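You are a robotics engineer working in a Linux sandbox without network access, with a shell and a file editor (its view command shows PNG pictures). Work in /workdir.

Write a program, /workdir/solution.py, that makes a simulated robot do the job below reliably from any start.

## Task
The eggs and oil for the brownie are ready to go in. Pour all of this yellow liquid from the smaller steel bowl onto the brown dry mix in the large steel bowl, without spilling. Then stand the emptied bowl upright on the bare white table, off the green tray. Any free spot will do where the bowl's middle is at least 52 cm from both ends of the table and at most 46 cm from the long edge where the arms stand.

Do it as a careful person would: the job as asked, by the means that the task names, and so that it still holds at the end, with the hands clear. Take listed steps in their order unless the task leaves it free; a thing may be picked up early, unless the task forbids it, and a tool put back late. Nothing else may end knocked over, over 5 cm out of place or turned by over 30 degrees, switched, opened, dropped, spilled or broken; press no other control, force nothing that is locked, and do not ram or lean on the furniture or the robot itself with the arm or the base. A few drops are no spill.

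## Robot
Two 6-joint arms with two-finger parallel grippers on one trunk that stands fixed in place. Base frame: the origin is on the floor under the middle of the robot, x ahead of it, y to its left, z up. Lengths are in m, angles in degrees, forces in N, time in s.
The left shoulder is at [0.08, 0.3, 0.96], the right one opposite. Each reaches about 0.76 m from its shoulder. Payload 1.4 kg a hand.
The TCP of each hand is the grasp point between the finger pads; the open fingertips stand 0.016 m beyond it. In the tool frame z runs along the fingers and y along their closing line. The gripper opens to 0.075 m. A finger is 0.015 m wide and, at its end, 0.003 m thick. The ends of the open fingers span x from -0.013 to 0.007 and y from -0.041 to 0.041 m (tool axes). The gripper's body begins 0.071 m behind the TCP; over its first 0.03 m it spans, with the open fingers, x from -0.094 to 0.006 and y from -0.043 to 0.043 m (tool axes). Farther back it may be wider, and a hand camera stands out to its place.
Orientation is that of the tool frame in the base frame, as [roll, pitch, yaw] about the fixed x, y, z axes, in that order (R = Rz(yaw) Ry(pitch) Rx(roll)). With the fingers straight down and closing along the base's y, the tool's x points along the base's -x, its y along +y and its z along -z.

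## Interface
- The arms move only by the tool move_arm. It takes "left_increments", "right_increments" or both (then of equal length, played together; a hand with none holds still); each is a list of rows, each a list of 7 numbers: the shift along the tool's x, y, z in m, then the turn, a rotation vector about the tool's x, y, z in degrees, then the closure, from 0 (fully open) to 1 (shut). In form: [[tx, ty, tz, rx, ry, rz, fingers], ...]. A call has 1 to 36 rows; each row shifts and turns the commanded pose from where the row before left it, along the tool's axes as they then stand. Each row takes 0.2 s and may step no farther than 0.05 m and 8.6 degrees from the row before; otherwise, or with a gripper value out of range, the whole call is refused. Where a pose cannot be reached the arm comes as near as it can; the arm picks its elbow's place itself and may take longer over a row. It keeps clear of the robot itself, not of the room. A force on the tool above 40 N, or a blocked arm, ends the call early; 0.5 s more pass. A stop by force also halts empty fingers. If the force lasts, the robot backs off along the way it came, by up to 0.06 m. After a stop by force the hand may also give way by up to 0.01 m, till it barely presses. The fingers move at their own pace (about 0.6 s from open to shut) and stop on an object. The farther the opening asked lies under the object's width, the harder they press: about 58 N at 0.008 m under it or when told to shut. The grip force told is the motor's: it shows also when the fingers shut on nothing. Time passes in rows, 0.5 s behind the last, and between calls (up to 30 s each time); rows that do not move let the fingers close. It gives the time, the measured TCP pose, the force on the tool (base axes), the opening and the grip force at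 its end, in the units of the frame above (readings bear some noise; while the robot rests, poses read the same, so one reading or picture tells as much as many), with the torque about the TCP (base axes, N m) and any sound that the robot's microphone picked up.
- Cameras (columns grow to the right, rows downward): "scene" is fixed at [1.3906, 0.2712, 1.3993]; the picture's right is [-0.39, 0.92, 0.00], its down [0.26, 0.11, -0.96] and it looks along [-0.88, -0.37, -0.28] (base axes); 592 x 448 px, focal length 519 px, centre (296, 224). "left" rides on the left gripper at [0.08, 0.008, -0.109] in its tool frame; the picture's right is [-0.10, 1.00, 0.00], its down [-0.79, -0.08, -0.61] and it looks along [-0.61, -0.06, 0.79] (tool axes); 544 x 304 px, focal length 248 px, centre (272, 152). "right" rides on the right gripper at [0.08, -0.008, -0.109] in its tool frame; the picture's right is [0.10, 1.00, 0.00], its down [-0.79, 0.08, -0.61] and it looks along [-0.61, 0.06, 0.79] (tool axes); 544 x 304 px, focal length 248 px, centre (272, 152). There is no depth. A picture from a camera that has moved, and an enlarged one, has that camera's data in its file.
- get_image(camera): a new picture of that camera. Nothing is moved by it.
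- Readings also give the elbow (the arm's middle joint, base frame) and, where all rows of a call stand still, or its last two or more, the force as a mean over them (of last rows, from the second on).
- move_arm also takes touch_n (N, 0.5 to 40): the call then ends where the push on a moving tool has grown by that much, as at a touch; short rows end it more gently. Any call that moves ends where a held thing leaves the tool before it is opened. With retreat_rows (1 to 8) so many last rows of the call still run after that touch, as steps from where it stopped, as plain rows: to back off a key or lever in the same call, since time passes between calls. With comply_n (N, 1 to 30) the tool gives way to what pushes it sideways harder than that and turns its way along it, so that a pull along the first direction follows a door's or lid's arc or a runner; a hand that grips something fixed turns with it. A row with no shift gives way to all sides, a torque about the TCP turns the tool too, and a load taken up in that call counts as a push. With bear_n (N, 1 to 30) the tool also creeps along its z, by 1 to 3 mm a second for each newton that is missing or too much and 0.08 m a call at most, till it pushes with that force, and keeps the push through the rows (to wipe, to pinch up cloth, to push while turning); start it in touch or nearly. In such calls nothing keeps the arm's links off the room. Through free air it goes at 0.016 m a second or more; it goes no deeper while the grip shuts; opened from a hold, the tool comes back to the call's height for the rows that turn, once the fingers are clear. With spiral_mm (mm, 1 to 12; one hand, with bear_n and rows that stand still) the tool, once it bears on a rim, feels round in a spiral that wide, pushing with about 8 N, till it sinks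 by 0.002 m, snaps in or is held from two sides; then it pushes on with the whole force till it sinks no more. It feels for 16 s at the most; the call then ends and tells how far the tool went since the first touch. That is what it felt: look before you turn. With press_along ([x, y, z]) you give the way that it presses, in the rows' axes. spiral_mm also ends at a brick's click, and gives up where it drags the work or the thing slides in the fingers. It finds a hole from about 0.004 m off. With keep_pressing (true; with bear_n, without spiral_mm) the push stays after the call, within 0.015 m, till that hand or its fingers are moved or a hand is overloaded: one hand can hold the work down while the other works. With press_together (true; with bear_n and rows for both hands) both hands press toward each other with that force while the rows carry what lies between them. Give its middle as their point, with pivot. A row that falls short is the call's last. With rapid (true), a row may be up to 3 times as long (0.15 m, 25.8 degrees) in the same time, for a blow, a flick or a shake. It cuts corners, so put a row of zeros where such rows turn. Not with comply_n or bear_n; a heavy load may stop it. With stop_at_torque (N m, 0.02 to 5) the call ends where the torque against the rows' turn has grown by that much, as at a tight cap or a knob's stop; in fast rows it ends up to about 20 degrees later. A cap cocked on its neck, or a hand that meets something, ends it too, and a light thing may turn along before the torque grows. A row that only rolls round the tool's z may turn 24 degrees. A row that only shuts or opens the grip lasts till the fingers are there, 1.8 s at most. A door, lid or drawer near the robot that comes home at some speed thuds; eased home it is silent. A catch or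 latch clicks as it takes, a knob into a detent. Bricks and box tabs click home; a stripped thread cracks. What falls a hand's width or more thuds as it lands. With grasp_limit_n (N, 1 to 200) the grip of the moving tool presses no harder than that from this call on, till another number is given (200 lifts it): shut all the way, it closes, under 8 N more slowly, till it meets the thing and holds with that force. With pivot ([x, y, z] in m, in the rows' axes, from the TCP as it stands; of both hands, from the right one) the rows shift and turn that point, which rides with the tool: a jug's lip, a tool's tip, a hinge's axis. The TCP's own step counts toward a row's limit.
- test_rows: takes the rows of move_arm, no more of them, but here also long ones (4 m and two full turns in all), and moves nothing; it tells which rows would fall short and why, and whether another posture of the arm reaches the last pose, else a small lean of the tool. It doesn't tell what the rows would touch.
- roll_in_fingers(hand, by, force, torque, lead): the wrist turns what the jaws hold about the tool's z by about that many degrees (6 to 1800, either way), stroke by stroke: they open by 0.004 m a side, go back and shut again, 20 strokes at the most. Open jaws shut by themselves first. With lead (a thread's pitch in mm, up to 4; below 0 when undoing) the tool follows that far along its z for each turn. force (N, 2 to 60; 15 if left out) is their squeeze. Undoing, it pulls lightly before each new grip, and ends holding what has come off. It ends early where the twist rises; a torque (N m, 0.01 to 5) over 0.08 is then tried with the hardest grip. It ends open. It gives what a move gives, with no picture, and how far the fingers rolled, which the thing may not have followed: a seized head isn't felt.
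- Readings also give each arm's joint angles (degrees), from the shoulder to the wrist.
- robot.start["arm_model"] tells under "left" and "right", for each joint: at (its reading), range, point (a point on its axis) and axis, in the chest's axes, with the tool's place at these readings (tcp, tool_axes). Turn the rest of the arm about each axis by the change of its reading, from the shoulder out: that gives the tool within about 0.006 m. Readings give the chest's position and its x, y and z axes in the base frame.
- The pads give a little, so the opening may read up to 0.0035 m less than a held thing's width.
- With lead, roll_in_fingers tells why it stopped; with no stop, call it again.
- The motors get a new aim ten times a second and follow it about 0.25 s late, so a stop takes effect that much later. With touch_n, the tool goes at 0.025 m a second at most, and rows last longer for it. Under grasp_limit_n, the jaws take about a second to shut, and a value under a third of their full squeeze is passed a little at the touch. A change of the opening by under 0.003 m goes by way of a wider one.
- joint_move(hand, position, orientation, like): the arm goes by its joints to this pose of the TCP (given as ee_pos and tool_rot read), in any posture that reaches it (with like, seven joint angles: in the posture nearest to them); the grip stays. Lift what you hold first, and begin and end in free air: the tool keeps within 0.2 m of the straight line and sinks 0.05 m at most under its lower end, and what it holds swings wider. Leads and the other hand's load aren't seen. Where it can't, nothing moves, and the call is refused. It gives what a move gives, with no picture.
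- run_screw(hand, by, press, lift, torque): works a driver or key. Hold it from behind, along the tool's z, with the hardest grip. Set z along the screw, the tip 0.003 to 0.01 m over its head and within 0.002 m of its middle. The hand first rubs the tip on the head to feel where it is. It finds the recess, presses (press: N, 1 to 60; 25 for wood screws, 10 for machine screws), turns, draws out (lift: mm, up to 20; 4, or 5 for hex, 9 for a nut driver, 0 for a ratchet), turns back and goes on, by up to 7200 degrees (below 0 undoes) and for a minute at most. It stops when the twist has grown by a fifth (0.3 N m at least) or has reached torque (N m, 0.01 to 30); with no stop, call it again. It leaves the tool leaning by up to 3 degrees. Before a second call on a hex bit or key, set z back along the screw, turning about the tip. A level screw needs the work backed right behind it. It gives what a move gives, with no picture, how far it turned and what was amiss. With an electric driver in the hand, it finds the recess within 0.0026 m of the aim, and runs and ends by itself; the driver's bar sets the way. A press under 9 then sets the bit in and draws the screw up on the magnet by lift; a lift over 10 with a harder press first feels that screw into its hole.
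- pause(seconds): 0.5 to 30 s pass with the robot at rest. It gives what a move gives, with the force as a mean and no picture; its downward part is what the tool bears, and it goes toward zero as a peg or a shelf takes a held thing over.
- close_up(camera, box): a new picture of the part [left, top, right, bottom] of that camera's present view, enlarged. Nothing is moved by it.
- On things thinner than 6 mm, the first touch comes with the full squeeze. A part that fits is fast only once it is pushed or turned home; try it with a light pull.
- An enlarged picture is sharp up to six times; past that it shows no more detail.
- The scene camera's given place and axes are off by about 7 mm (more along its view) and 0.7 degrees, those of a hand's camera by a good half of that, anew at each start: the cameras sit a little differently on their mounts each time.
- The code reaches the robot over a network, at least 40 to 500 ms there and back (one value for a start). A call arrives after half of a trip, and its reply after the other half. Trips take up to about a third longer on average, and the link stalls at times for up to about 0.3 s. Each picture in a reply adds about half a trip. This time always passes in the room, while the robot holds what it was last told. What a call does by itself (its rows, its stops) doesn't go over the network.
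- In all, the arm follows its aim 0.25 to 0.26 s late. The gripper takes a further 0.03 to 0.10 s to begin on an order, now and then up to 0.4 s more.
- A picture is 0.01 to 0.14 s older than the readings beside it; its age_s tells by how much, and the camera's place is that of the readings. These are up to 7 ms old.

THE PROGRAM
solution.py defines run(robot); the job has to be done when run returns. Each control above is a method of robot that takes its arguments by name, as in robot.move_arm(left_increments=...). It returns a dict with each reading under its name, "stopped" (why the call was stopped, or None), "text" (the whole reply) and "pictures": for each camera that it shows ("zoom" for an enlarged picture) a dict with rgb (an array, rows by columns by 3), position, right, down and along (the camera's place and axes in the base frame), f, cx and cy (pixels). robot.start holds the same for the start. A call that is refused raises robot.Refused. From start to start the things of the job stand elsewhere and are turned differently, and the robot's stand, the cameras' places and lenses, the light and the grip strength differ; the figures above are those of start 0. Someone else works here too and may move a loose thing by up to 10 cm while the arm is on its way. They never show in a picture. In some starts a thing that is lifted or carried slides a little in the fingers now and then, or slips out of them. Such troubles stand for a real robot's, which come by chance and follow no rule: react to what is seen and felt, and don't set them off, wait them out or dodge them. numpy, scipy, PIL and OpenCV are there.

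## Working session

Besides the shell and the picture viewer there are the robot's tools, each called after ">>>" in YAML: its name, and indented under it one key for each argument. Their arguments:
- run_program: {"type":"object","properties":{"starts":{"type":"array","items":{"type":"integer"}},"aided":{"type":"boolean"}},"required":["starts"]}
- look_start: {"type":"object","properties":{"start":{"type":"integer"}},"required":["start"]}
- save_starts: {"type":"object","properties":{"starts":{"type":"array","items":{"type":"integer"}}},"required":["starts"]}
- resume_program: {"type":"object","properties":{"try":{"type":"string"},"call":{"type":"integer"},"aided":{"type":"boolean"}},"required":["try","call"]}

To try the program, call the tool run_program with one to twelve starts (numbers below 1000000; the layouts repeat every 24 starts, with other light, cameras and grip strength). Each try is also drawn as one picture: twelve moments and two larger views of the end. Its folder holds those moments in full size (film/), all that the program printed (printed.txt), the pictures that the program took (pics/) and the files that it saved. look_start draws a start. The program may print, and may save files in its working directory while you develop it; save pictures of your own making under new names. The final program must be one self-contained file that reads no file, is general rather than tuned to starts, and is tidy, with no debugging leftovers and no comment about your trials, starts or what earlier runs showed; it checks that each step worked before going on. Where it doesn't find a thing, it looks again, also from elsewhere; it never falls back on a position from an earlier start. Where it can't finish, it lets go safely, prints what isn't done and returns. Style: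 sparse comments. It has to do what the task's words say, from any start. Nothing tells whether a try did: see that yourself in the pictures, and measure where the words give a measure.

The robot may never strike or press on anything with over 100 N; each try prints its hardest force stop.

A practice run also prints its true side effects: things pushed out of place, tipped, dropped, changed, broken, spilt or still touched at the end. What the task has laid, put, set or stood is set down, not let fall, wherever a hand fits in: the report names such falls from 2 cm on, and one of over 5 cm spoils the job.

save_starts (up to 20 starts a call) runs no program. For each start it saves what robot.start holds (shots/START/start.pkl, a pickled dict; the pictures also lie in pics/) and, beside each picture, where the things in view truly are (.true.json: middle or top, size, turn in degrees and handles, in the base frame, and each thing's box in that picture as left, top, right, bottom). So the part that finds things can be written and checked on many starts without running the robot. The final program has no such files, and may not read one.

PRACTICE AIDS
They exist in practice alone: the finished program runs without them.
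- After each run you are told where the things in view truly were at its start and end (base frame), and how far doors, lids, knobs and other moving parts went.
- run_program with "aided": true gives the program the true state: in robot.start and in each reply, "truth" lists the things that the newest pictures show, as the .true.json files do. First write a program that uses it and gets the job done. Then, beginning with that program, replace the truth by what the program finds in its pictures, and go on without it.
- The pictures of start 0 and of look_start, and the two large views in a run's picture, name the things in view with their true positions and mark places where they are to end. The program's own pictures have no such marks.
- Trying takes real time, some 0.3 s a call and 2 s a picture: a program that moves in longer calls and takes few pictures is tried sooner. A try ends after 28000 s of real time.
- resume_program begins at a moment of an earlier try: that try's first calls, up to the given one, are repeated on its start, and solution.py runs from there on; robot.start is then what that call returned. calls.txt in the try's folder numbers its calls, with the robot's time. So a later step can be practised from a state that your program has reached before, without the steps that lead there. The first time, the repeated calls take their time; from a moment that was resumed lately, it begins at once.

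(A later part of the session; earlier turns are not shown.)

View /tmp/a.png

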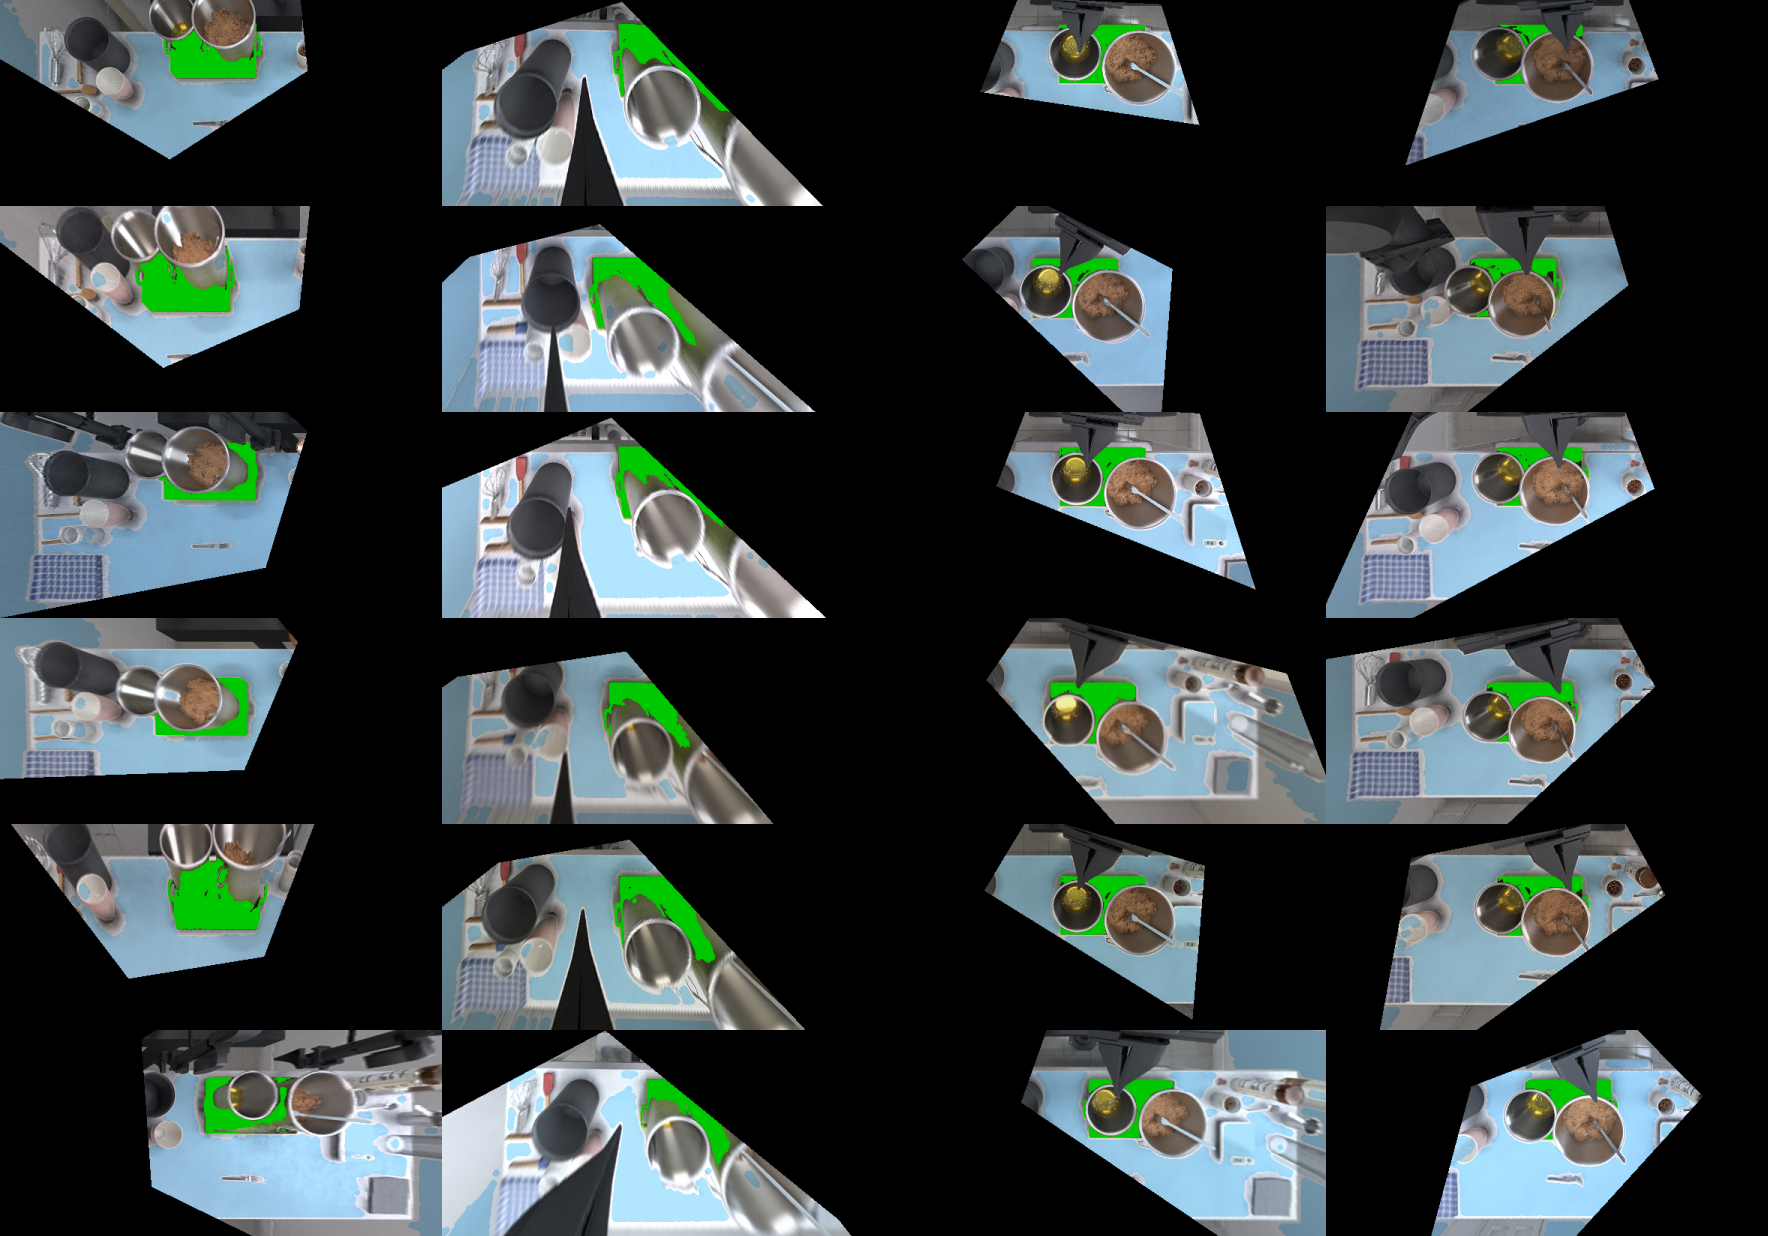

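```bash
cd /workdir/dev && ls -la && cat p1_geom.py && cat dbg.py
```

```text
total 112
drwxr-xr-x 2 agent agent 4096 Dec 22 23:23 .
drwxr-xr-x 7 agent agent 4096 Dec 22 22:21 ..
-rw-r--r-- 1 agent agent 4271 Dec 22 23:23 c3.pkl
-rw-r--r-- 1 agent agent 1063 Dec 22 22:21 common.py
-rw-r--r-- 1 agent agent 1432 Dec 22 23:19 dbg.py
-rw-r--r-- 1 agent agent 2048 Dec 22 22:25 exp1.py
-rw-r--r-- 1 agent agent 1438 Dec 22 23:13 exp2.py
-rw-r--r-- 1 agent agent 1393 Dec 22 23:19 exp3.py
-rw-r--r-- 1 agent agent 4685 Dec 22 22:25 exp_lib.py
-rw-r--r-- 1 agent agent 1921 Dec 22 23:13 exp_view.py
-rw-r--r-- 1 agent agent 2272 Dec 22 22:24 kin.py
-rw-r--r-- 1 agent agent 3171 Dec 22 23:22 p1_geom.py
-rw-r--r-- 1 agent agent 7140 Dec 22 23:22 p2_vision.py
-rw-r--r-- 1 agent agent 3940 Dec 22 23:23 p3_table.py
-rw-r--r-- 1 agent agent 9441 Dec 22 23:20 p4_arm.py
-rw-r--r-- 1 agent agent 1512 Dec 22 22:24 search.py
-rw-r--r-- 1 agent agent 1228 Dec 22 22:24 search2.py
-rw-r--r-- 1 agent agent  994 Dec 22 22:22 spots.py
-rw-r--r-- 1 agent agent  456 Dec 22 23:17 t1.py
-rw-r--r-- 1 agent agent 1359 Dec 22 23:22 t2.py
-rw-r--r-- 1 agent agent 1829 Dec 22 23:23 t3.py
-rw-r--r-- 1 agent agent  736 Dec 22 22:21 top.py
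-rw-r--r-- 1 agent agent 2156 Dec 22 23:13 viewsearch.py
"""Pours the liquid from the small steel bowl onto the dry mix and stands that bowl on the table."""
from collections import namedtuple

import cv2
import numpy as np
from scipy import ndimage
from scipy.optimize import least_squares
from scipy.spatial.transform import Rotation

X, Y, Z = np.eye(3)
inv = np.linalg.inv

TABLE_Z, TABLE_LENGTH, TABLE_WIDTH = 0.9, 1.8, 0.8
END_DISTANCE, EDGE_DISTANCE = 0.52, 0.46
TRAY_FLOOR, TRAY_HEIGHT = 0.004, 0.03

# A bowl's frame lies in the middle of its flange ring, z up. The profile is (depth below it, radius).
Bowl = namedtuple("Bowl", "radius flange height profile")
SMALL = Bowl(0.1046, 0.0049, 0.090,
             ((0.0, 0.1095), (0.008, 0.099), (0.03, 0.091), (0.06, 0.078), (0.08, 0.066), (0.09, 0.05)))
LARGE = Bowl(0.1345, 0.0055, 0.113,
             ((0.0, 0.14), (0.008, 0.129), (0.04, 0.118), (0.075, 0.102), (0.1, 0.086), (0.113, 0.065)))
FLANGE_HALF_HEIGHT = 0.002

# Doubts are standard deviations of a pose: three in metres, three in degrees.
SCENE_DOUBT = np.array([0.008] * 3 + [0.6] * 3)
HAND_DOUBT = np.array([0.008] * 3 + [3.0] * 3)
STANDING_DOUBT = np.array([0.03, 0.03, 0.0005, 0.1, 0.1, 0.01])
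NO_DOUBT = np.array([0.0003] * 3 + [0.02] * 3)


class Trouble(Exception):
    """A step can't be carried out."""


# ---------------------------------------------------------------- geometry

def norm(v):
    return np.linalg.norm(v, axis=-1)


def unit(v):
    return v / np.maximum(norm(v), 1e-12)[..., None]


def frame(R=np.eye(3), p=(0, 0, 0)):
    R, p = np.asarray(R, float), np.asarray(p, float)
    T = np.zeros(np.broadcast_shapes(R.shape[:-2], p.shape[:-1]) + (4, 4))
    T[..., :3, :3], T[..., :3, 3], T[..., 3, 3] = R, p, 1
    return T


def shift(p):
    return frame(p=p)


def spin(axis, degrees, p=(0, 0, 0)):
    a = np.radians(degrees)
    R = np.zeros(np.shape(a) + (3, 3))
    i, j = (axis + 1) % 3, (axis + 2) % 3
    R[..., axis, axis] = 1
    R[..., i, i] = R[..., j, j] = np.cos(a)
    R[..., j, i], R[..., i, j] = np.sin(a), -np.sin(a)
    return frame(R, p)


def step(x):
    """The frame of a shift and a rotation vector in degrees."""
    x = np.asarray(x, float)
    return frame(Rotation.from_rotvec(x[..., 3:], degrees=True).as_matrix(), x[..., :3])


def between(A, B):
    D = inv(A) @ B
    return np.concatenate([D[..., :3, 3], Rotation.from_matrix(D[..., :3, :3]).as_rotvec(degrees=True)], -1)


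def nudge(T, x):
    """T shifted along, and turned on the spot about, the base's axes."""
    S = step(x)
    return frame(S[..., :3, :3] @ T[..., :3, :3], T[..., :3, 3] + S[..., :3, 3])


def carry(T, points):
    return points @ np.swapaxes(T[..., :3, :3], -1, -2) + T[..., None, :3, 3]


def circle(n):
    a = np.arange(n) * 2 * np.pi / n
    return np.stack([np.cos(a), np.sin(a), 0 * a], -1)


def tilt(T):
    return np.degrees(np.arccos(np.clip(T[..., 2, 2], -1, 1)))


def bearing(v):
    return np.degrees(np.arctan2(v[..., 1], v[..., 0]))


def wrap(degrees):
    return (degrees + 180) % 360 - 180


def segment_distance(p, a, b):
    u = np.clip(np.sum((p - a) * (b - a), -1) / np.sum((b - a) ** 2, -1), 0, 1)
    return norm(p - a - u[..., None] * (b - a))


import pickle, time
np.set_printoptions(precision=3, suppress=True, linewidth=200)
class DBG:
    log = []
    t0 = time.process_time()
    @staticmethod
    def say(*a):
        print(*[round(float(x), 3) if isinstance(x, (float, np.floating)) else x for x in a])
    @staticmethod
    def keep(kind, **kw):
        DBG.log.append(dict(kind=kind, **kw))
    @staticmethod
    def move(arm, n):
        r = arm.reply; M = arm.measured(); D = arm.tool()
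        DBG.keep('move', side=arm.side, q=arm.q.copy(), cmd=arm.command, meas=M, load=arm.load, load_at=arm.load_at, trim=arm.trim.copy(), reply={k: v for k, v in r.items() if k != 'pictures'})
        ex = [l for l in r['text'].split('\n') if not l.startswith(('left_', 'right_', 'chest', 'clock')) and 'joints allow' not in l]
        t = {x['name']: x for x in r.get('truth', [])}.get('small mixing bowl')
        print('  ', arm.side[0], n, 't', r['clock'], 'e', ((M - D)[:3, 3] * 1000).round(), Rotation.from_matrix(M[:3, :3] @ D[:3, :3].T).as_rotvec(degrees=True).round(1), 'ld %.1f' % arm.load,
              'F', np.round(arm.reading('force')), 'w', arm.reading('width'), round(arm.reading('finger_force')), r['stopped'] or '', ex or '', (t['centre'], t['tilt']) if t and arm.load_at.any() else '')
    @staticmethod
    def save():
        pickle.dump(DBG.log, open('log.pkl', 'wb'))
        print('cpu', round(time.process_time() - DBG.t0))
        print(' ' * 2500)
```

```bash
cd /workdir/dev && cat p2_vision.py && cat p3_table.py
```

```text
# ---------------------------------------------------------------- rims in pictures

class View:
    """A picture with the camera's pose as read (nominal) and as corrected (pose)."""

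    def __init__(self, picture, pose=None):
        self.rgb = np.asarray(picture["rgb"], np.float32)
        self.f, self.centre = picture["f"], np.array([picture["cx"], picture["cy"]]) - 0.5
        axes = np.stack([picture[k] for k in ("right", "down", "along")], 1)
        self.nominal = frame(Rotation.from_matrix(axes).as_matrix(), picture["position"])
        self.pose = self.nominal if pose is None else pose
        # Bare steel is bright in blue, where the tray, the mix and the liquid are dark.
        self.blue = np.log(cv2.GaussianBlur(self.rgb[..., 2], (0, 0), max(0.6, self.f / 1500)) + 30)

    def pixels(self, local):
        return local[..., :2] * (self.f / np.maximum(local[..., 2:], 1e-3)) + self.centre

    def project(self, points):
        return self.pixels(carry(inv(self.pose), points))

    @staticmethod
    def sample(image, uv):
        """Values at the pixels uv, NaN outside of the picture."""
        flat = np.clip(uv, -10, 1e4).astype(np.float32).reshape(-1, 2)
        padded = np.resize(flat, (-(-len(flat) // 1024), 1024, 2))
        out = cv2.remap(image, padded, None, cv2.INTER_LINEAR, borderValue=(np.nan,) * 4)
        return out.reshape((-1,) + image.shape[2:])[:len(flat)].reshape(uv.shape[:-1] + image.shape[2:])


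def band(local, bowl, n):
    """The flange of a bowl posed in the camera's frame: its middle line, outward direction and half width."""
    radial = circle(n) @ np.swapaxes(local[..., :3, :3], -1, -2)
    axis, middle = local[..., None, :3, 2], local[..., None, :3, 3]
    points = middle + bowl.radius * radial
    r, z = np.sum(points * radial, -1, keepdims=True), np.sum(points * axis, -1, keepdims=True)
    length = np.hypot(r, z)
    out_r, out_z = abs(z) / length, -np.sign(z) * r / length
    return points, out_r * radial + out_z * axis, np.hypot(bowl.flange * out_r, FLANGE_HALF_HEIGHT * out_z)


def rim_score(view, local, bowl, n=40):
    """From 0 to 1: how much of the flange shows as a bright ring round a darker inside."""
    points, out, half = band(local, bowl, n)
    reach = out * (half + 0.003 + points[..., 2:] / view.f)
    inner, on, outer = (view.sample(view.blue, view.pixels(points + k * reach)) for k in (-1, 0, 1))
    score = 0.6 * np.clip((on - inner) / 0.35, -0.5, 1) + 0.4 * np.clip((on - outer) / 0.25, -0.1, 1)
    return np.nan_to_num(score).mean(-1)


def search(score, seeds, spread):
    """Climbs from the best of the seeds to the top of score."""
    rng = np.random.default_rng(0)
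    values = np.concatenate([score(part) for part in np.array_split(seeds, 1 + len(seeds) // 2000)])
    for k in range(9):
        best = np.argsort(-values)[:max(12, 100 >> k // 2)]
        seeds, values = seeds[best], values[best]
        a, b, c = seeds[rng.integers(len(seeds), size=(3, 700))]
        new = a + (b - c) * rng.uniform(0, 1, (700, 1)) ** 2 + rng.normal(size=a.shape) * spread * 0.7 ** k
        seeds, values = np.r_[seeds, new], np.r_[values, score(new)]
    return seeds[values.argmax()], values.max()


def rim_rays(view, local, bowl, reach):
    """Sight lines through the middle of the flange, sought within reach of where it is expected."""
    n, pitch = 96, 0.0004
    points, out, half = band(local, bowl, n)
    offsets = np.arange(-reach, reach + pitch / 2, pitch)
    blur = np.maximum(0.001, 0.8 * points[:, 2:] / view.f)

    def at(extra):
        return view.sample(view.blue, view.pixels(points[:, None] + out[:, None] * (offsets + extra)[..., None]))

    rise, fall = at(blur - half) - at(-blur - half), at(half - blur) - at(half + blur)
    response = np.nan_to_num(np.sqrt(np.maximum(rise, 0) + 0.02) * np.sqrt(np.maximum(fall, -0.3 * fall) + 0.02))
    best = response.argmax(1)
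    strength = response[np.arange(n), best]
    index = np.flatnonzero((strength > 0.06) & (best > 0) & (best < len(offsets) - 1))
    rays = unit(points + out * offsets[best, None])
    return index, rays[index], np.minimum(1, strength[index] / 0.2), n


def rim_misfit(local, bowl, found):
    index, rays, _, n = found
    points, out, _ = band(local, bowl, n)
    return np.sum(rays * out[index], -1) * norm(points[index])


def standing(bowl, xy, floor=TRAY_FLOOR):
    return shift([xy[0], xy[1], TABLE_Z + floor + bowl.height])


def scan(view, bowl, low, high, lift=(-0.018, -0.006, 0.006, 0.018)):
    """The best match for an upright bowl between the corners low and high, and its score."""
    heights = standing(bowl, low)[2, 3] + np.array(lift)
    grid = np.meshgrid(np.arange(low[0], high[0], 0.007), np.arange(low[1], high[1], 0.007), heights)
    seeds = np.stack(grid, -1).reshape(-1, 3)
    seeds = seeds[np.isfinite(view.sample(view.blue, view.project(seeds)))]
    if not len(seeds):
        return None, 0.0
    to_camera = inv(view.pose)
    p, value = search(lambda p: rim_score(view, to_camera @ shift(p), bowl)
                      - 10 * np.maximum(0, abs(p[:, 2] - heights.mean()) - max(lift) - 0.008), seeds, 0.003)
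    return shift(p), value


def aim(view, bowls):
    """Turns a hand camera's pose till the rims of the given (bowl, pose) pairs match. Gives the score."""
    def score(x):
        to_camera = inv(nudge(view.nominal, x))
        prior = np.sum((x / HAND_DOUBT) ** 2, -1)
        return np.mean([rim_score(view, to_camera @ T, bowl) for bowl, T in bowls], 0) - 0.004 * prior

    seeds = np.random.default_rng(0).normal(size=(16000, 6)) * HAND_DOUBT * 1.2
    x, value = search(score, seeds, 0.25 * HAND_DOUBT)
    view.pose = nudge(view.nominal, x)
    return value


def adjust(views, bowls):
    """Fits cameras, as (view, prior pose, doubt), and bowls, as (bowl, pose, doubt), to the rims seen.

    Corrects the views and gives the bowls' poses.
    """
    priors = np.array([item[1] for item in views + bowls])
    doubts = np.array([item[2] for item in views + bowls])
    x = np.zeros(doubts.shape)
    for k, (view, prior, doubt) in enumerate(views):
        d = between(prior, view.pose)
        x[k] = np.r_[prior[:3, :3] @ d[:3], prior[:3, :3] @ d[3:]] / doubt
    poses = nudge(priors, x * doubts)
    for reach in (0.006, 0.004, 0.0025):
        seen = []
        for i, (view, _, _) in enumerate(views):
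            for j, (bowl, _, _) in enumerate(bowls, len(views)):
                local = inv(poses[i]) @ poses[j]
                if reach > 0.005 or rim_score(view, local, bowl) > 0.25:
                    seen.append((i, j, bowl, rim_rays(view, local, bowl, reach)))

        def misfit(flat):
            T = nudge(priors, flat.reshape(-1, 6) * doubts)
            parts = [found[2] * np.arctan(rim_misfit(inv(T[i]) @ T[j], bowl, found) / 0.001)
                     for i, j, bowl, found in seen]
            return np.concatenate(parts + [flat])

        x = least_squares(misfit, x.ravel(), max_nfev=25).x.reshape(-1, 6)
        poses = nudge(priors, x * doubts)
    for (view, _, _), T in zip(views, poses):
        view.pose = T
    return list(poses[len(views):])


# ---------------------------------------------------------------- the table

CELL = 0.004
GRID = np.stack(np.meshgrid(np.arange(0.15, 1.25, CELL), np.arange(-1.3, 1.3, CELL), [TABLE_Z],
                            indexing="ij"), -1)[:, :, 0]


def on_grid(values, points):
    index = (points[..., :2] - GRID[0, 0, :2]) / CELL
    return ndimage.map_coordinates(values.astype(np.float32), index.reshape(-1, 2).T, order=1,
                                   mode="nearest").reshape(points.shape[:-1])


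def distance_to(mask):
    return CELL * cv2.distanceTransform((~mask).astype(np.uint8), cv2.DIST_L2, cv2.DIST_MASK_PRECISE)


def is_green(rgb):
    r, g, b = np.moveaxis(rgb, -1, 0)
    return (g > 1.05 * r) & (g > 1.8 * b) & (g > 35)


def is_yellow(rgb):
    r, g, b = np.moveaxis(rgb, -1, 0)
    return (g > 0.62 * r) & (g < 1.08 * r) & (g > 1.9 * b) & (g > 50)


def is_brown(rgb):
    r, g, b = np.moveaxis(rgb, -1, 0)
    return (r > 1.2 * g) & (r > 1.4 * b)


def hidden_by(eye, points, bowl, T, margin=0.0):
    """Which of the points the bowl at T hides from the eye."""
    eye, points = carry(inv(T), eye[None])[0], carry(inv(T), points)
    hidden = np.zeros(points.shape[:-1], bool)
    for depth in np.linspace(0, bowl.height, 7):
        u = (-depth - eye[2]) / (points[..., 2] - eye[2] + 1e-9)
        off = norm(eye[:2] + u[..., None] * (points[..., :2] - eye[:2]))
        hidden |= (u > 0) & (u < 1.001) & (off < np.interp(depth, *zip(*bowl.profile)) + margin)
    return hidden


class Sheet:
    """A view laid flat on the table's plane, with the cells that look like bare table or like the tray."""

    def __init__(self, view, large):
        self.eye = view.pose[:3, 3]
        uv = view.project(GRID)
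        soft = cv2.GaussianBlur(view.rgb, (0, 0), 1.0)
        rgb = view.sample(soft, uv)
        self.seen = np.isfinite(rgb[..., 0])
        self.green = ndimage.binary_opening(is_green(rgb), np.ones((2, 2)))
        log = np.log(rgb + 10)
        self.light = log.mean(-1)
        hue = log - self.light[..., None]
        offset = GRID - large[:3, 3]
        around = (norm(offset) < 0.6) & (offset[..., 0] > -0.1) & (offset[..., 0] < 0.4) & (norm(hue) < 0.15)
        self.bare = self.white = np.zeros_like(self.seen)
        if around.sum() < 300:
            return
        level = np.percentile(self.light[around], 70)
        tint = np.median(hue[around & (abs(self.light - level) < 0.1)], 0)
        picture = np.log(soft + 10).mean(-1)
        slope = view.sample(np.hypot(*np.gradient(picture)), uv)
        self.white = (norm(hue - tint) < 0.045) & (self.light > level - 0.4)
        self.bare = distance_to(distance_to(~(self.white & (slope < 0.022))) > 0.016) <= 0.016
        holes, _ = ndimage.label(~self.bare)
        self.bare |= np.bincount(holes.ravel())[holes] < 12


def find_border(sheet, origin, inward, offsets, span, turns):
    """The table's border as a line across inward: (length seen, a point on it, its inward direction)."""
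    best = (0.0, None, None)
    for turn in turns:
        normal = spin(2, turn)[:3, :3] @ inward
        line = origin + offsets[:, None, None] * normal + span[:, None] * np.cross(Z, normal)
        sight = line - sheet.eye
        blur = np.maximum(0.005, 0.007 * (np.sum(sight * normal, -1) ** 2 + sight[..., 2] ** 2) / -sight[..., 2])
        reach = blur[..., None] * normal
        drop = on_grid(sheet.light, line + reach) - on_grid(sheet.light, line - reach)
        backed = on_grid(sheet.bare, line + 2 * reach) * on_grid(sheet.bare, line + 2 * reach + 0.015 * normal)
        lengths = np.nan_to_num(backed * np.tanh(np.maximum(drop, 0) / 0.15)).sum(1) * (span[1] - span[0])
        k = lengths.argmax()
        if lengths[k] > best[0]:
            top = np.flatnonzero((lengths > 0.8 * lengths[k]) & (abs(offsets - offsets[k]) < 0.03))
            best = (lengths[k], origin + offsets[top].mean() * normal, normal)
    return best
```

```bash
cd /workdir/dev && cat p4_arm.py && cat exp3.py && cat common.py
```

```text
# ---------------------------------------------------------------- arms

# Joints: base yaw, shoulder, elbow, wrist pitch, wrist yaw, roll.
LOWER, UPPER = np.array([[-148, -88, 2, -88, -88, -118], [148, 118, 175, 88, 88, 118]])
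WRIST_BEND = 132  # of pitch and yaw together, beyond which the hand nears the forearm
STIFFNESS = np.array([80, 80, 80, 10, 10, 10])
SHOULDER, UPPER_ARM, FOREARM, WRIST = 0.02, 0.264, np.array([0.245, 0, 0.06]), 0.074
TOOL = spin(1, 90, [0.1663, 0, -0.044])
REST = np.array([0, -42, 88, 75, 0, 0.0])
OPENING = 0.075
CAMERA_BOX = np.array([[0.087, 0, -0.118]])


def hand_balls(closure):
    """Balls (x, y, z, radius) in the tool frame that cover the gripper and its camera."""
    half = OPENING * (1 - closure) / 2
    finger = [(-0.003, 0.002, 0.006, 0.012), (-0.02, 0.004, -0.028, 0.022),
              (-0.015, 0.015, -0.06, 0.025), (-0.07, 0.015, -0.06, 0.025)]
    return np.array([(x, side * (half + y), z, r) for x, y, z, r in finger for side in (-1, 1)]
                    + [(-0.044, 0, -0.1, 0.055), (-0.044, 0, -0.166, 0.055), (0.04, 0, -0.112, 0.015),
                       (*CAMERA_BOX[0], 0.022)])


class Arm:
    def __init__(self, robot, side):
        self.robot, self.side, self.sign = robot, side, 1 if side == "left" else -1
        points = np.array(robot.start["arm_model"][side]["point"]) + robot.start["chest position"]
        self.base = np.array([*points[0, :2], points[1, 2]])
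        self.reply = robot.start
        self.command = self.measured()
        self.camera = View(robot.start["pictures"][side])
        self.mount = inv(self.command) @ self.camera.nominal
        self.q = self.solve(self.command)[0]
        self.closure, self.load, self.load_at, self.trim = 0.0, 0.0, np.zeros(3), np.zeros(6)

    def reading(self, name):
        return self.reply[f"{self.side}_{name}"]

    def measured(self):
        return frame(Rotation.from_euler("xyz", self.reading("tool_rot"), degrees=True).as_matrix(),
                     self.reading("ee_pos"))

    def links(self, q):
        parts = [spin(2, q[..., 0], self.base), spin(1, q[..., 1], SHOULDER * X),
                 spin(1, q[..., 2] - 90, UPPER_ARM * Z), spin(1, q[..., 3], FOREARM),
                 spin(2, q[..., 4], WRIST * X), spin(0, q[..., 5]), TOOL]
        for k in range(1, 7):
            parts[k] = parts[k - 1] @ parts[k]
        return parts

    def tool(self, q=None):
        return self.links(self.q if q is None else q)[6]

    def solve(self, T):
        """Joint angles for tool poses, and the room left to the arm's limits, in degrees."""
        wrist = T @ inv(TOOL)
        w = wrist[..., :3, 3] - self.base
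        yaw = bearing(w)
        M = spin(2, -yaw) @ wrist
        pitch = np.arctan2(-M[..., 2, 0], M[..., 0, 0])
        u, v = norm(w[..., :2]) - SHOULDER - WRIST * np.cos(pitch), w[..., 2] + WRIST * np.sin(pitch)
        d, a, b = np.hypot(u, v), UPPER_ARM, norm(FOREARM)
        upper = np.pi / 2 - np.arctan2(v, u) - np.arccos(np.clip((a * a + d * d - b * b) / (2 * a * d), -1, 1))
        fore = (np.arccos(np.clip((b * b + d * d - a * a) / (2 * b * d), -1, 1)) - np.arctan2(v, u)
                + np.arctan2(FOREARM[2], FOREARM[0]))
        q = np.degrees(np.stack([np.radians(yaw), upper, fore - upper + np.pi / 2, pitch - fore,
                                 np.arcsin(np.clip(M[..., 1, 0], -1, 1)),
                                 np.arctan2(-M[..., 1, 2], M[..., 1, 1])], -1))
        return q, np.minimum.reduce([np.minimum(q - LOWER, UPPER - q).min(-1), 500 * (a + b - d),
                                     WRIST_BEND - abs(q[..., 3]) - abs(q[..., 4])])

    def balls(self, q, closure=1.0):
        """Centres and radii of balls that cover the hand and the forearm."""
        links, hand = self.links(q), hand_balls(closure)
        forearm = carry(links[2], np.linspace(0, 1, 5)[:, None] * FOREARM)
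        return np.concatenate([carry(links[6], hand[:, :3]), forearm], -2), np.r_[hand[:, 3], [0.05] * 5]

    def self_gap(self, q):
        """The gap between the camera and its own arm, or between the arm and the trunk's post."""
        links = self.links(q)
        box = carry(links[6], CAMERA_BOX)[..., 0, :]
        shoulder, elbow, wrist = (links[k][..., :3, 3] for k in (1, 2, 3))
        own = np.minimum(segment_distance(box, shoulder, elbow), segment_distance(box, elbow, wrist)) - 0.06
        centres, radii = self.balls(q, 0.0)
        return np.minimum(own, (norm(centres[..., :2]) - radii).min(-1) - 0.04)

    def sag(self, q):
        """How far each joint yields, in degrees, to one newton of load."""
        links = self.links(q)
        at = carry(links[6], self.load_at[None])[..., 0, :]
        torque = [np.sum(np.cross(at - T[..., :3, 3], -Z) * T[..., :3, axis], -1)
                  for T, axis in zip(links, (2, 1, 1, 1, 2, 0))]
        return np.degrees(np.stack(torque, -1) / STIFFNESS)

    def lag(self):
        return self.q - self.solve(self.measured())[0]

    def line(self, goal, n=12):
        start = self.tool()
        return self.solve(start @ step(np.linspace(0, 1, n + 1)[1:, None] * between(start, goal)))[0]

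    def follow(self, path, speed=0.1, load=None, trim=None):
        """Moves through joint postures with soft starts and stops, leading the sag under the load."""
        path = np.vstack([self.q, path])
        knots = np.linspace(0, 1, len(path))
        load = self.load if load is None else load
        loads = np.r_[self.load, load] if np.ndim(load) else self.load + knots * (load - self.load)
        trims = self.trim + knots[:, None] * (0 if trim is None else trim - self.trim)
        states = np.c_[path, trims, loads]

        def state(u):
            return np.stack([np.interp(u, knots, column) for column in states.T], -1)

        def command(s):
            return self.tool(np.clip(s[:, :6] + s[:, 6:12] - s[:, 12:] * self.sag(s[:, :6]), LOWER + 1, UPPER - 1))

        u = np.linspace(0, 1, 400)
        poses = command(state(u))
        d = between(poses[:-1], poses[1:])
        length = np.r_[0, np.cumsum(np.maximum(norm(d[:, :3]), norm(d[:, 3:]) / 220) + 1e-9)]
        rows = max(2, int(np.ceil(length[-1] / (0.2 * speed) * 1.35)))
        calls = -(-rows // 36)
        n = -(-rows // calls)
        pace = np.minimum(1, 4 * np.minimum(np.arange(n) + 0.5, n - 0.5 - np.arange(n)) / n)
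        for k in range(calls):
            s = state(np.interp((k + np.cumsum(pace) / pace.sum()) / calls * length[-1], length, u))
            self.q, self.trim, self.load = s[-1, :6], s[-1, 6:12], s[-1, 12]
            self.send(command(s))

    def send(self, poses):
        steps = between(np.concatenate([[self.command], poses[:-1]]), poses)
        rows = [row + [self.closure] for row in steps.tolist()]
        self.reply = self.robot.move_arm(**{f"{self.side}_increments": rows})
        self.command = poses[-1]
        DBG.move(self, len(rows))  # DBG
        if self.reply["stopped"] or "out of reach" in self.reply["text"]:
            self.q, self.trim = self.solve(self.measured())[0], np.zeros(6)
            self.command = self.tool(self.q - self.load * self.sag(self.q))
            raise Trouble(f"the {self.side} arm stopped early ({self.reply['stopped'] or 'out of reach'})")

    def settle(self):
        """Takes out what is left between the wanted and the measured posture."""
        self.follow([self.q], 0.03, trim=np.clip(self.trim + 0.8 * self.lag(), -6, 6))

    def grip(self, closure, rows=4):
        self.closure = closure
        self.send(np.array([self.command] * rows))

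    def viewpoint(self, groups, near, pull, gap):
        """A posture that shows the weighted groups of points past the shut fingers, from close to near."""
        rng = np.random.default_rng(0)
        middle = np.mean([points.mean(0) for points, _ in groups], 0)
        limit = self.camera.centre / self.camera.f

        def rate(x):
            along = unit(middle + x[:, 3:6] - x[:, :3])
            right = unit(np.cross(along, Y))
            eye = frame(np.stack([right, np.cross(along, right), along], -1), x[:, :3]) @ spin(2, x[:, 6])
            q, room = self.solve(eye @ inv(self.mount))
            value = (-pull * norm(x[:, :3] - near) - 0.3 * np.maximum(0, 8 - room)
                     - 100 * np.maximum(0, 0.03 - self.self_gap(q)) - 100 * np.maximum(0, -gap(q)))
            for points, weight in groups:
                local = carry(inv(eye), points)
                u, v = (local[..., k] / np.maximum(local[..., 2], 1e-3) for k in (0, 1))
                past = np.maximum(0.76 * (abs(u) - 0.75 * (v + 0.2)), np.minimum(abs(u) - 0.33, 0.3 - v))
                inside = np.minimum(np.minimum(limit[0] - abs(u), limit[1] - abs(v)), np.maximum(past, abs(u) - 0.6))
                value = value + weight * np.clip(inside / 0.08, 0, 1).mean(1)
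            return value, q

        x = np.array([[0.22, self.base[1], 1.3, 0, 0, 0, 0]])
        spread = np.array([0.08, 0.14, 0.07, 0.1, 0.1, 0, 40])
        x = x + rng.normal(size=(8000, 7)) * spread * [1, 1, 1, 1, 1, 1, 5]
        for k in range(7):
            x = x[np.argsort(-rate(x)[0])[:max(3, 40 >> k)]]
            x = np.r_[x, x[rng.integers(len(x), size=1200)] + rng.normal(size=(1200, 7)) * spread * 0.4 * 0.7 ** k]
        value, q = rate(x)
        DBG.say("viewpoint", self.side, x[value.argmax(), :3], value.max(), q[value.argmax()].round())  # DBG
        return q[value.argmax()]


def run(robot):
    T={x['name']:x for x in robot.start['truth']};S=np.array(T['small mixing bowl']['centre'])+[0,0,.046];L=np.array(T['large mixing bowl']['centre'])+[0,0,.058]
    DBG.keep('start',start=robot.start)
    v=View(robot.start['pictures']['scene']);circ=circle(10)
    uv=v.project(np.r_[S+.15*circ,L+.18*circ]);lo,hi=uv.min(0),uv.max(0)
    DBG.keep('pic',cam='zoom',pic=robot.close_up(camera='scene',box=[*lo,*hi])['pictures']['zoom'])
    arms=[Arm(robot,'right'),Arm(robot,'left')]
    for a in arms:
        if a.command[2,3]<1: a.follow(a.line(shift([-.02,0,1.02-a.command[2,3]])@a.command))
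        a.closure=1
        a.follow([REST],.17)
    rims=[(S+.11*circ,1),(L+.14*circ,1)]
    def look(a,groups,near,pull):
        def gap(q):
            c,r=a.balls(q);return np.minimum(np.maximum(c[...,2]-1.13,.25-c[...,0])-r,a.sign*c[...,1]-r-.02).min(-1)
        q=a.viewpoint(groups,np.array(near),pull,gap)
        print(a.self_gap(np.linspace(a.q,q,20)).min())
        a.follow([q],.17)
        DBG.keep('pic',cam=a.side,pic=robot.get_image(camera=a.side)['pictures'][a.side],meas=a.measured())
    look(arms[0],rims+[(np.array([[x,-1.05,.9] for x in(.5,.65,.8,.95)]),1.5)],[.2,-.4,1.4],.5)
    for a in arms:
        zone=np.array([.45,(S[1]-.2 if a.sign<0 else L[1]+.27),.9])
        look(a,rims+[(np.r_[zone+.17*circ,zone+.08*circ],3)],zone+[0,0,.45],2)
    DBG.save()
import json,pickle,numpy as np,cv2
from PIL import Image
def load(s):
    d=pickle.load(open(f'/workdir/shots/{s}/start.pkl','rb'))
    T={}
    for c in ['left','right','scene']:
        for x in json.load(open(f'/workdir/shots/{s}/pics/000_{c}.true.json'))['things']: T[x['name']]=x
    return d,T
def loadpic(f):
    p={k:(np.array(v) if isinstance(v,list) else v) for k,v in json.load(open(f.replace('.png','.json'))).items()}
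    p['rgb']=np.array(Image.open(f).convert('RGB'))
    return p
def proj(p,X):
    d=np.asarray(X,float)-p['position']
    z=d@p['along']
    return np.stack([p['cx']+p['f']*(d@p['right'])/z,p['cy']+p['f']*(d@p['down'])/z],-1),z
def table(T):
    c=T['cake tin']['centre']; return np.array([c[0]+0.105,c[1]+0.535])
def mont(ims,n,out):
    w=max(i.shape[1] for i in ims);h=max(i.shape[0] for i in ims)
    W=np.zeros((h*((len(ims)+n-1)//n),w*n,3),np.uint8)
    for k,i in enumerate(ims):
        if i.ndim==2: i=np.dstack([i]*3)
        W[(k//n)*h:(k//n)*h+i.shape[0],(k%n)*w:(k%n)*w+i.shape[1]]=i
    Image.fromarray(W).save(out)
```

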